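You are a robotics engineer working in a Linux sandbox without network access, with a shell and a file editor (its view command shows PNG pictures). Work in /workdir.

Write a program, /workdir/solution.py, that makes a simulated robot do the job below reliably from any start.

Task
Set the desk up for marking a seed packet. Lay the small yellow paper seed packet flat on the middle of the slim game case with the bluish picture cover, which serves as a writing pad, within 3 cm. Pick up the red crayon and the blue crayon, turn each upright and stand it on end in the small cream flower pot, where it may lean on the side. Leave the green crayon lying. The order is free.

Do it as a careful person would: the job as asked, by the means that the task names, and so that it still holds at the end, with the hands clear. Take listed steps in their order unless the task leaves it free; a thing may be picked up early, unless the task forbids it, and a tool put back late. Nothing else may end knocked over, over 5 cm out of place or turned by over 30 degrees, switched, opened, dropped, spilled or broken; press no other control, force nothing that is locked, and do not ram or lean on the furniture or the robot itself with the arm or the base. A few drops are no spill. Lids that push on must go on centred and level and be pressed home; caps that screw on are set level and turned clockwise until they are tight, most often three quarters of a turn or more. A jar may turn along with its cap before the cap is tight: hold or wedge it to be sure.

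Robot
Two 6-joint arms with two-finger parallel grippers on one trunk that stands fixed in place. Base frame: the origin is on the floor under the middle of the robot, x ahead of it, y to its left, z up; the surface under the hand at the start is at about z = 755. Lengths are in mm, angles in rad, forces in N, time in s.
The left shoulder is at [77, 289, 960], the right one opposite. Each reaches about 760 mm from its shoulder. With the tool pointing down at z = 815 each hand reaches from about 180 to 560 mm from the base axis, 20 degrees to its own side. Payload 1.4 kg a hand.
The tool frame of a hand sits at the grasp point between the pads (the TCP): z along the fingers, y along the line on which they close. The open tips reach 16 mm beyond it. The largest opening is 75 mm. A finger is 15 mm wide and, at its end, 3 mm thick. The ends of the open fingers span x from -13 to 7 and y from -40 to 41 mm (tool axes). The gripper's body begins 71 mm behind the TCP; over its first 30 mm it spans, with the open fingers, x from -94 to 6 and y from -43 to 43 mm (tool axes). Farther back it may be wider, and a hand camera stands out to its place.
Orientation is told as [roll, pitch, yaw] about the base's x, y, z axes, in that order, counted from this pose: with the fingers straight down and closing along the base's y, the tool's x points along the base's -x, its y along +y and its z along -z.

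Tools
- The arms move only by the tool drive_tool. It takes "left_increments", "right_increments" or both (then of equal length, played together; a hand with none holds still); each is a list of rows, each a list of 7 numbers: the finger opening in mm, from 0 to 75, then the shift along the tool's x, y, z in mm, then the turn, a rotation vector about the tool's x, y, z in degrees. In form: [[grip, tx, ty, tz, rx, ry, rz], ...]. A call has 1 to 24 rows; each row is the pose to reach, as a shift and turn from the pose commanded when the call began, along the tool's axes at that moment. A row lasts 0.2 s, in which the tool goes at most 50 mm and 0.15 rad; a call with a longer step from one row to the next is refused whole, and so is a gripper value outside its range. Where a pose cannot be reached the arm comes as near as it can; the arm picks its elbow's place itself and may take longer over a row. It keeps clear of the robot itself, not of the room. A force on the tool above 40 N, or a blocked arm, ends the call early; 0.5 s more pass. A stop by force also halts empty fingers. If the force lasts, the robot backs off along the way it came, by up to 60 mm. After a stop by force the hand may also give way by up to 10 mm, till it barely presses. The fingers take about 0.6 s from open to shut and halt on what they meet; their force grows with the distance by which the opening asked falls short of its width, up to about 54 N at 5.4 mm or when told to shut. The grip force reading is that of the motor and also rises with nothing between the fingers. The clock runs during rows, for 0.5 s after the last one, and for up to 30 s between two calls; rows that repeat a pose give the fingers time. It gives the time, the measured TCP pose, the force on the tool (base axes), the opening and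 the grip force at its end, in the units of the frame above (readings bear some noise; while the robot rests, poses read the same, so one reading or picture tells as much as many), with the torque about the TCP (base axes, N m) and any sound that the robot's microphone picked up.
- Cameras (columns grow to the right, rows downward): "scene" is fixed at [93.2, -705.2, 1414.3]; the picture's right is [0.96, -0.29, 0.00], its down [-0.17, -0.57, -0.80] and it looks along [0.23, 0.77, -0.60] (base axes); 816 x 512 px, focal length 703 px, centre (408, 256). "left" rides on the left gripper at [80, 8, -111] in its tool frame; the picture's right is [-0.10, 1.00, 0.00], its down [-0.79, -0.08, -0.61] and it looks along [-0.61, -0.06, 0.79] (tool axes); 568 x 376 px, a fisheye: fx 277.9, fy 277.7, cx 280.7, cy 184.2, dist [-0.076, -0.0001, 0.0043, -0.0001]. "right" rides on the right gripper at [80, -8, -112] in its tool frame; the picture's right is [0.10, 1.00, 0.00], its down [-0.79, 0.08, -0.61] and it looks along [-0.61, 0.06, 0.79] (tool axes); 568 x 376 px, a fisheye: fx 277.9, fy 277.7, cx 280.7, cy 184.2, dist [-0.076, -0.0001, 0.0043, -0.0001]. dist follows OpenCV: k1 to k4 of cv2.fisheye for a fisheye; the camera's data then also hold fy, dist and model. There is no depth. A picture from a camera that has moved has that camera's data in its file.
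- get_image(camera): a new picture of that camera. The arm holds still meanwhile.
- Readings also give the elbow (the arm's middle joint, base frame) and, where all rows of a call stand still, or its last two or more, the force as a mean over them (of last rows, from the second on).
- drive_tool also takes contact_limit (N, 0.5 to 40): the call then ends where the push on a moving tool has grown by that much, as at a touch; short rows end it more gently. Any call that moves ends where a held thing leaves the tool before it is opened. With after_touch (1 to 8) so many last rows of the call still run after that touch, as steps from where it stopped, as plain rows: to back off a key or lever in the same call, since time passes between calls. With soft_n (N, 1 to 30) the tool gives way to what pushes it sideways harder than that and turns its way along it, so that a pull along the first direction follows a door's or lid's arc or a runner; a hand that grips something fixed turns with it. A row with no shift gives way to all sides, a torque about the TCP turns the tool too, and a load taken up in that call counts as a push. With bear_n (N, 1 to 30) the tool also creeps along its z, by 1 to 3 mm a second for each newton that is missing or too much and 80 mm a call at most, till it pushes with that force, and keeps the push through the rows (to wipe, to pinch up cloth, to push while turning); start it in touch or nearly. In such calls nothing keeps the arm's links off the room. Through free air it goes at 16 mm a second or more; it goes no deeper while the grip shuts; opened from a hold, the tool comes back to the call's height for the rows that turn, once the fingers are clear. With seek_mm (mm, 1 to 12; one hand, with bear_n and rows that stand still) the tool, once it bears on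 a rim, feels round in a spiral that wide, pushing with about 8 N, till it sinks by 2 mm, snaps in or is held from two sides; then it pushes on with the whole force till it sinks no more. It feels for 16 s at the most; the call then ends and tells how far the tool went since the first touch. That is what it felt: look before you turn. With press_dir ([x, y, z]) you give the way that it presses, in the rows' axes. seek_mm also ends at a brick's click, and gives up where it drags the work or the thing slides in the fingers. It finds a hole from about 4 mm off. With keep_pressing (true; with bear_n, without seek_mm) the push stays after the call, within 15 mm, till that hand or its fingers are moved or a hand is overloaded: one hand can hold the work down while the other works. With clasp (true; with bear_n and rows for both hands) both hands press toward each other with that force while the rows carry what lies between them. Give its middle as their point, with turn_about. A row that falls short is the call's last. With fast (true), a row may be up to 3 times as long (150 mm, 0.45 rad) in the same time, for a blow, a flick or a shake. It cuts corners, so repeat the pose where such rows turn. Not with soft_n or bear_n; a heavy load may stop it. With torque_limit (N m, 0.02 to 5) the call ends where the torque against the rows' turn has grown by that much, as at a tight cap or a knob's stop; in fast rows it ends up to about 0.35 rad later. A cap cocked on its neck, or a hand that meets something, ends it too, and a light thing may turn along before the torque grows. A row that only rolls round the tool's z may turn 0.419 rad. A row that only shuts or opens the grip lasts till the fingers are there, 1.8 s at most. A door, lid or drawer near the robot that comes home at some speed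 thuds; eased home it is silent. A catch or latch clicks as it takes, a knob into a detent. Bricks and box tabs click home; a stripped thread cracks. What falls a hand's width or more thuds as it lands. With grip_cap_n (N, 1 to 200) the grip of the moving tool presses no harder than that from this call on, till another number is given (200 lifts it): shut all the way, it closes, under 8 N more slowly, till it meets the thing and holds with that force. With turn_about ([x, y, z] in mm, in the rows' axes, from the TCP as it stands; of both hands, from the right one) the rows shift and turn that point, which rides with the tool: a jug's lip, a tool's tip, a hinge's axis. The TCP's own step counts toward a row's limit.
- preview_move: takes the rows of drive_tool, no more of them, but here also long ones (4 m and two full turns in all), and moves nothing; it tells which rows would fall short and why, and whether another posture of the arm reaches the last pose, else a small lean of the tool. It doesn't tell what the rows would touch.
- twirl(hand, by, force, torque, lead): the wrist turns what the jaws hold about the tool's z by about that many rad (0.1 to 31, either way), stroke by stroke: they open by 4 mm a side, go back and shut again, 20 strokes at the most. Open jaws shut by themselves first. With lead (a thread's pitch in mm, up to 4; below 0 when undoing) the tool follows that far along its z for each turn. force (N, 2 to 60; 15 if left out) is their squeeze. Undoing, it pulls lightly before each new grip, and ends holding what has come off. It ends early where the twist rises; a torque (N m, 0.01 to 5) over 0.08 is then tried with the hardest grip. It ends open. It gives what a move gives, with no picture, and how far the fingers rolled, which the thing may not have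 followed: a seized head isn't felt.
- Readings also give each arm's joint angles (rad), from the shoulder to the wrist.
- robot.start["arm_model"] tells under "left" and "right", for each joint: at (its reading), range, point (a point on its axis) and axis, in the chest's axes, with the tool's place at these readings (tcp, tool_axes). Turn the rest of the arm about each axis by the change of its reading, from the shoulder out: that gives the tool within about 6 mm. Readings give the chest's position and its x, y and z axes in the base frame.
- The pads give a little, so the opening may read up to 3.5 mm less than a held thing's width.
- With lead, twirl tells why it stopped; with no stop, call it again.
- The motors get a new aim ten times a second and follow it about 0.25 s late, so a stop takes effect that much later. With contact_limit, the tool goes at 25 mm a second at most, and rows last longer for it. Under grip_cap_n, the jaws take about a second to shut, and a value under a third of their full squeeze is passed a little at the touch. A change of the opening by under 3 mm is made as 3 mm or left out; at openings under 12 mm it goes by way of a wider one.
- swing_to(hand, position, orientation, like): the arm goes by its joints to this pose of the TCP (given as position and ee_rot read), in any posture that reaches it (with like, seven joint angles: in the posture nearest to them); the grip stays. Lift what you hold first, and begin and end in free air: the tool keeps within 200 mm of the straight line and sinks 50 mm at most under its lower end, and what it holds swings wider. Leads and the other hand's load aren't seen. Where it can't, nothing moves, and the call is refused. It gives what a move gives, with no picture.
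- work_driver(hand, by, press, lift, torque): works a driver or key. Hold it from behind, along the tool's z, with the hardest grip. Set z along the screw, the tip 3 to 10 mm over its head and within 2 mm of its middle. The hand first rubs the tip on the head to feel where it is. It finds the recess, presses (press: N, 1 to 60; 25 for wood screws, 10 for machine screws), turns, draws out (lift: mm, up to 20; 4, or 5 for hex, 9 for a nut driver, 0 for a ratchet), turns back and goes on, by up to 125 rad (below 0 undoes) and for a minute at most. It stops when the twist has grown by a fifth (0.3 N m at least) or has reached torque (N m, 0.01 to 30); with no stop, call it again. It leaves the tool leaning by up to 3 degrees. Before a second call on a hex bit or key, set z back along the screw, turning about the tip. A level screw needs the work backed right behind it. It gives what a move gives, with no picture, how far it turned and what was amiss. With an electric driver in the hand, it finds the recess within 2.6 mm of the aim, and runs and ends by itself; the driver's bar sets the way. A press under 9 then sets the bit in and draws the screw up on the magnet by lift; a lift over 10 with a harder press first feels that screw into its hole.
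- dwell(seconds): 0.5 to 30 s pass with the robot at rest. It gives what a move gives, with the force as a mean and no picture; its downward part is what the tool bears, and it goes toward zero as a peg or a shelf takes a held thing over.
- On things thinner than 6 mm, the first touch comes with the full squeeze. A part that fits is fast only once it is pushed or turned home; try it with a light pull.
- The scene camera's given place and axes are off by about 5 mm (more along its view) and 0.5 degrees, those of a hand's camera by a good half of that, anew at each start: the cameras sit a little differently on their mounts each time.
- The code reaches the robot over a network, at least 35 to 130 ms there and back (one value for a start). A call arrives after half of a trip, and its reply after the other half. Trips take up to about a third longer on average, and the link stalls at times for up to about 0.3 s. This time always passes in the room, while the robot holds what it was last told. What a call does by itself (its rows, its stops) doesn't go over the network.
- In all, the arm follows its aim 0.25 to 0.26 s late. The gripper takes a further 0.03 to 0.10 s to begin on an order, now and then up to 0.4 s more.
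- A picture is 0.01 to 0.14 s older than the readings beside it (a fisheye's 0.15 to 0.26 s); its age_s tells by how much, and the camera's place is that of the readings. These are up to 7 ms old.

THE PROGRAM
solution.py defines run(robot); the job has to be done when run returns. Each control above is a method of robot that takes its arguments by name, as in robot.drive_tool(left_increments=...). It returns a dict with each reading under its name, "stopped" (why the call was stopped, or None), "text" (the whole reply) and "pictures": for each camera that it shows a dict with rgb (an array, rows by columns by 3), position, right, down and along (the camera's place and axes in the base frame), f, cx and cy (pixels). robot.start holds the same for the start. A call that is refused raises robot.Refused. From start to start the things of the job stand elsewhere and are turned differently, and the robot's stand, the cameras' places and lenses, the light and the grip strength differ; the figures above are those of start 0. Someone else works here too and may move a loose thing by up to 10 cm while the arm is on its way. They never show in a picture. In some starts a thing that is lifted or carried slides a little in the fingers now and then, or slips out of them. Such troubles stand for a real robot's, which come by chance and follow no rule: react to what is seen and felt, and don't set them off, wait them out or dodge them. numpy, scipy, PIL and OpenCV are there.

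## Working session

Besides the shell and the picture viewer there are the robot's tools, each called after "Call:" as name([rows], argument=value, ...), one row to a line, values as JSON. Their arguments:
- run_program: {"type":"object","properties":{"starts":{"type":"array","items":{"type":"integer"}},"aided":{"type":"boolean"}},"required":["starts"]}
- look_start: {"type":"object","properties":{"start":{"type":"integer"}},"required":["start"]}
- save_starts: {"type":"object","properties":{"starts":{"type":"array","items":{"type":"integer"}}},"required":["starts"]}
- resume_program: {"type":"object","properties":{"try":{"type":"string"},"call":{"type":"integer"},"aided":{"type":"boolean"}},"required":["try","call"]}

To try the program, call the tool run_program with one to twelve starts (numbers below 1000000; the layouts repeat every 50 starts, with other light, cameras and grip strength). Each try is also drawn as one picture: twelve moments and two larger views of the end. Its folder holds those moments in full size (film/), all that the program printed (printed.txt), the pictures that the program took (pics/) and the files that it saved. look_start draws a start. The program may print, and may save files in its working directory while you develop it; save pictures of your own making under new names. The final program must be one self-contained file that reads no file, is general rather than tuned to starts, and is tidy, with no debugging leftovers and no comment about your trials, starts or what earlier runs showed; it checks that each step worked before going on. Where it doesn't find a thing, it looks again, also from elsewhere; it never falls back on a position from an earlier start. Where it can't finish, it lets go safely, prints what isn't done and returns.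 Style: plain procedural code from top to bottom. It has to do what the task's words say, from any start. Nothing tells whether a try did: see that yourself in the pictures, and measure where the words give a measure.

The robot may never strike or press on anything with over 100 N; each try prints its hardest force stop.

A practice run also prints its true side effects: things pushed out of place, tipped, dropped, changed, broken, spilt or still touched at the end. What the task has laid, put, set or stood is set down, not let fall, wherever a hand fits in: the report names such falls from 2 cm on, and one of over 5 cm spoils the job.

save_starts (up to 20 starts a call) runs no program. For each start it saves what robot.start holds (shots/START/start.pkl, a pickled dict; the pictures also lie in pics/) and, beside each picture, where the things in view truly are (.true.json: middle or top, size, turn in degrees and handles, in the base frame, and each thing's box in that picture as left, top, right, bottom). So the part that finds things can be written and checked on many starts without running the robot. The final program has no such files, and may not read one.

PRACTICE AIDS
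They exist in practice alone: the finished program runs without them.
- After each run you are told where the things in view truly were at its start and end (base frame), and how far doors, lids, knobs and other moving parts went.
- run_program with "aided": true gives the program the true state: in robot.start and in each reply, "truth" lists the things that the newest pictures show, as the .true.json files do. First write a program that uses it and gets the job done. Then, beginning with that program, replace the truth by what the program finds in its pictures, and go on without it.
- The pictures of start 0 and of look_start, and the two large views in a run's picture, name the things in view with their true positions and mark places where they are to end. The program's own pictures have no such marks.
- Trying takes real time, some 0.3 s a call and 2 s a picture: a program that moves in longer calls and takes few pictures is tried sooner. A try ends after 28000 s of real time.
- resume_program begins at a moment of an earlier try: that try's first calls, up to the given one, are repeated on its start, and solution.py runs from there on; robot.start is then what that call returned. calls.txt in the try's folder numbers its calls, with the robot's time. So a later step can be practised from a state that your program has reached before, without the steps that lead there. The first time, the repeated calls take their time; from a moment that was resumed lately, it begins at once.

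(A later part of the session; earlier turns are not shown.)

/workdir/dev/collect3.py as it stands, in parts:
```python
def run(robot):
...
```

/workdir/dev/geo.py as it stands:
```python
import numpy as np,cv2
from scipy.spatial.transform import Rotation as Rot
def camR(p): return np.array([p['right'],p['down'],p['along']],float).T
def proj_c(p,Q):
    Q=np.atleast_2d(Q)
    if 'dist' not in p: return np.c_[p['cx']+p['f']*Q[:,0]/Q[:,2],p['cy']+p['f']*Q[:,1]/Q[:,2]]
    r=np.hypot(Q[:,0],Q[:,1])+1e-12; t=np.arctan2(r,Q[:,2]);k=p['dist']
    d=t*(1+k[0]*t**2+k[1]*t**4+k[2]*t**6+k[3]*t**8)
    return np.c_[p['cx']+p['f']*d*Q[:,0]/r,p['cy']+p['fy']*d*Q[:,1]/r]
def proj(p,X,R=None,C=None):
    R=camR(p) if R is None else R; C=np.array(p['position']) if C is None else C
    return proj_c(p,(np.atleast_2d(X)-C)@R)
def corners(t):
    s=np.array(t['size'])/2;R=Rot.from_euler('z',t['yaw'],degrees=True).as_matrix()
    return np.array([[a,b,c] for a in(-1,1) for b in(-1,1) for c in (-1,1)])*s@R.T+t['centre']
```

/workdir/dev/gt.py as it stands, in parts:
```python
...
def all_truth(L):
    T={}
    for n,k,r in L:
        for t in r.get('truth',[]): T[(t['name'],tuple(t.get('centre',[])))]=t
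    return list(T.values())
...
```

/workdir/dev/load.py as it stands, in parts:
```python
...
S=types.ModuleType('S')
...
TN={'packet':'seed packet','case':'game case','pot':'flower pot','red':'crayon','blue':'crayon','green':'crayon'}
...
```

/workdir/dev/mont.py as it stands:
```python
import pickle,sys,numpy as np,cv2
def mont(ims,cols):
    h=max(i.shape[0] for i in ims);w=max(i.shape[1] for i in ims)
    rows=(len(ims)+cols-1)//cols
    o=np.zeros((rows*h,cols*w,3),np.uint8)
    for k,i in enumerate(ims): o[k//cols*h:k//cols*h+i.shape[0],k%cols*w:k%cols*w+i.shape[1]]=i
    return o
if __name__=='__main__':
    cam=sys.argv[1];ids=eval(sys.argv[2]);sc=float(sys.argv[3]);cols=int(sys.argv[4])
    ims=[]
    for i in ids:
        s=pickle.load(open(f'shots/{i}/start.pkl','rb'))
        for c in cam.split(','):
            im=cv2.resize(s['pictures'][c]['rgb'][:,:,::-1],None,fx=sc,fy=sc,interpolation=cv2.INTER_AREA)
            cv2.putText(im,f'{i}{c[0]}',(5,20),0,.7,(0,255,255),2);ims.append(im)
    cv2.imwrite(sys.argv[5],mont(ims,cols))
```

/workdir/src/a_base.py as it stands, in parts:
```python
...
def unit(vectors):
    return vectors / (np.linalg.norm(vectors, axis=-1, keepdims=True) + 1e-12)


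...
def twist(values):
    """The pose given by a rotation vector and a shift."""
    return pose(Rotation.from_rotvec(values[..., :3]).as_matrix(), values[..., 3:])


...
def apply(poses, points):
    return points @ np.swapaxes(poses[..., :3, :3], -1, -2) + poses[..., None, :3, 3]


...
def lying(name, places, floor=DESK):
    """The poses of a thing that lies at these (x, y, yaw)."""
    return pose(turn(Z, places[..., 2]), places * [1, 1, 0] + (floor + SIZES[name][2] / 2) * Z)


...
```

View /tmp/a.png

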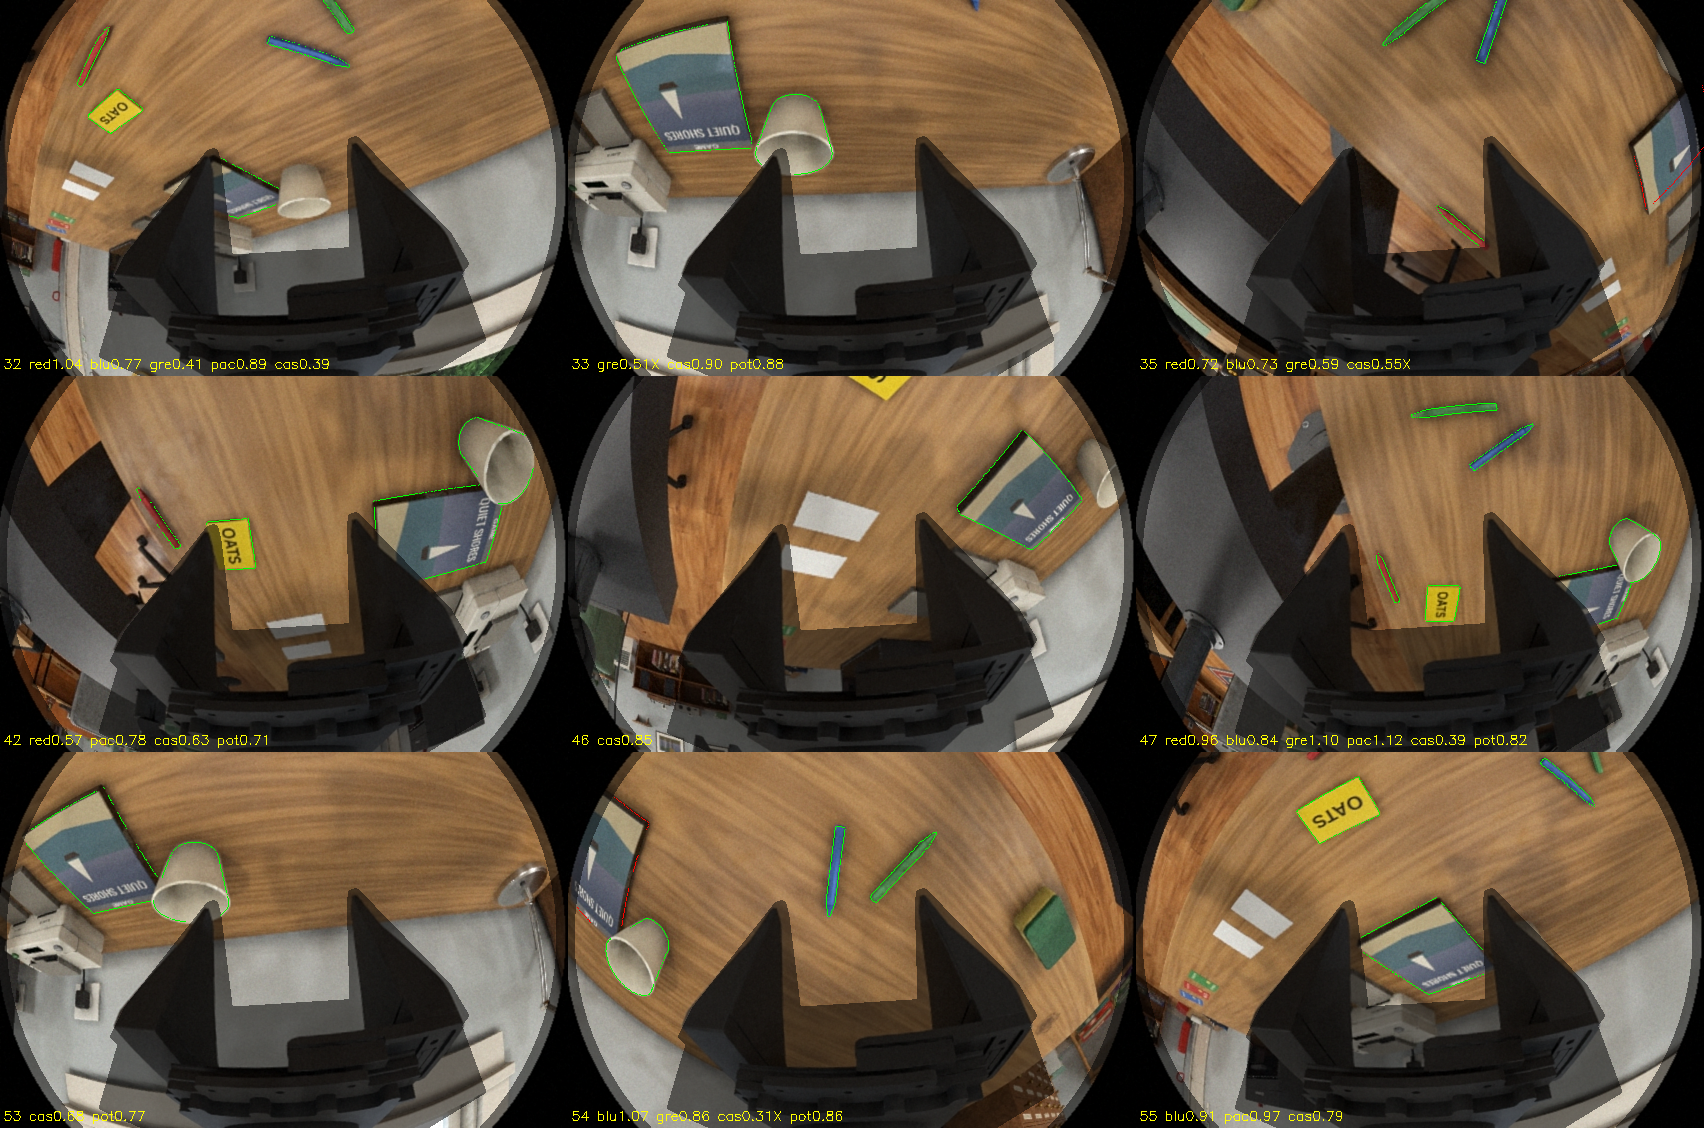

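```bash
cd /workdir; cat > dev/t_lens.py <<'E'
from load import *
from gt import all_truth
import subprocess
from scipy.optimize import least_squares
np.set_printoptions(precision=2)
for d in sys.argv[1:]:
  subprocess.run(['python3','dev/t_log.py',d],capture_output=True)
  V=pickle.load(open('/tmp/views.pkl','rb'));T=all_truth(pickle.load(open(d+'/log.pkl','rb')))
  def tp(n,P):
    t=min([t for t in T if t['name']==TN[n]],key=lambda t:np.hypot(*(P[:2,3]-t['centre'][:2])));y0=np.arctan2(P[1,0],P[0,0]);y=np.radians(t['yaw']);y+=np.pi*round((y0-y)/np.pi)
    return S.lying(n,np.array([*t['centre'][:2],y0 if n=='pot' else y]))
  for cam in('scene','left','right'):
    vs=[(v,{n:tp(n,v['sightings'][n]['pose']) for n in v['seen']}) for v,P in V if v['camera']==cam and len(v['seen'])>2]
    def res(x):
        out=[]
        for i,(v,P) in enumerate(vs):
            C=np.linalg.inv(v['pose']@S.twist(x[10+6*i:16+6*i]*[.01,.01,.01,1,1,1]))
            for n in P:
                s=v['sightings'][n];pts=s['points'].copy()
                if n=='pot':
                    r=np.hypot(pts[:,0],pts[:,1])[:,None];t=(pts[:,2:]+32)/64;pts[:,:2]*=1+(x[4]*(1-t)+x[5]*t)/r;pts[:,2:]+=x[6]*t
                if n=='case': pts*=1+x[7:10]/np.array([190,135,14])
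                Q=S.unit(S.apply(C@P[n],pts));th=np.arccos(Q[:,2:]);u=S.unit(Q[:,:2])*th*(1+x[0]/100+x[1]/100*th**2)+x[2:4]/280;th=np.linalg.norm(u,axis=1,keepdims=True)
                o=(np.c_[S.unit(u)*np.sin(th),np.cos(th)]*s['normals']).sum(1);out.append(o-.7*o.mean())
        return np.r_[np.concatenate(out),x/np.r_[[3,3,3,3,5,5,5,5,5,5],np.full(len(x)-10,20)]]
    r=least_squares(res,np.zeros(10+6*len(vs)));sd=np.sqrt(np.diag(np.linalg.inv(r.jac.T@r.jac)))
    print(d,cam,len(vs),'f%,k%,cx,cy',r.x[:4],sd[:4],'pot',r.x[4:7],'case',r.x[7:10],round(2*r.cost/len(vs)))
E
python3 dev/t_lens.py runs/004_start1 runs/004_start2 runs/004_start16
```

```text
runs/004_start1 scene 10 f%,k%,cx,cy [ 0.06  2.15 -1.69 -4.19] [0.51 0.96 2.74 2.41] pot [ 0.97  0.44 -0.77] case [-2.7   2.26 -5.51] 27
runs/004_start1 left 21 f%,k%,cx,cy [ 0.13 -0.57  1.54 -6.62] [0.33 0.15 1.41 1.39] pot [0.76 0.41 0.22] case [-6.78 -5.93  5.34] 20
runs/004_start1 right 19 f%,k%,cx,cy [-1.07  0.28 -0.87 -1.53] [0.29 0.26 1.95 1.26] pot [ 0.36  0.24 -0.69] case [-4.23 -1.78  0.7 ] 17
runs/004_start2 scene 10 f%,k%,cx,cy [-1.35  5.37  2.62  2.02] [0.39 1.12 2.13 2.37] pot [0.14 0.22 0.03] case [ 4.2  -0.15 -6.14] 40
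runs/004_start2 left 18 f%,k%,cx,cy [ 1.48 -0.71  3.9  -0.97] [0.38 0.16 1.63 1.36] pot [ 0.39  0.69 -0.4 ] case [-6.05 -1.52 -0.23] 19
runs/004_start2 right 21 f%,k%,cx,cy [ 0.09 -0.03 -0.97 -0.07] [0.32 0.15 1.23 1.33] pot [ 0.98  0.43 -0.93] case [-3.22 -2.67 -1.3 ] 19
runs/004_start16 scene 10 f%,k%,cx,cy [ 1.05  2.41 -2.65 -0.13] [0.56 1.31 2.77 2.33] pot [ 0.51  0.69 -0.4 ] case [-5.19 -4.59  4.62] 33
runs/004_start16 left 20 f%,k%,cx,cy [ 0.66 -0.4   2.69 -0.98] [0.37 0.18 1.28 1.16] pot [ 0.45  0.4  -0.86] case [-1.97 -2.51 -1.48] 15
runs/004_start16 right 16 f%,k%,cx,cy [0.66 0.11 1.38 0.26] [0.33 0.17 1.51 1.28] pot [ 0.29  0.01 -0.69] case [-2.47 -1.17 -1.02] 21
```

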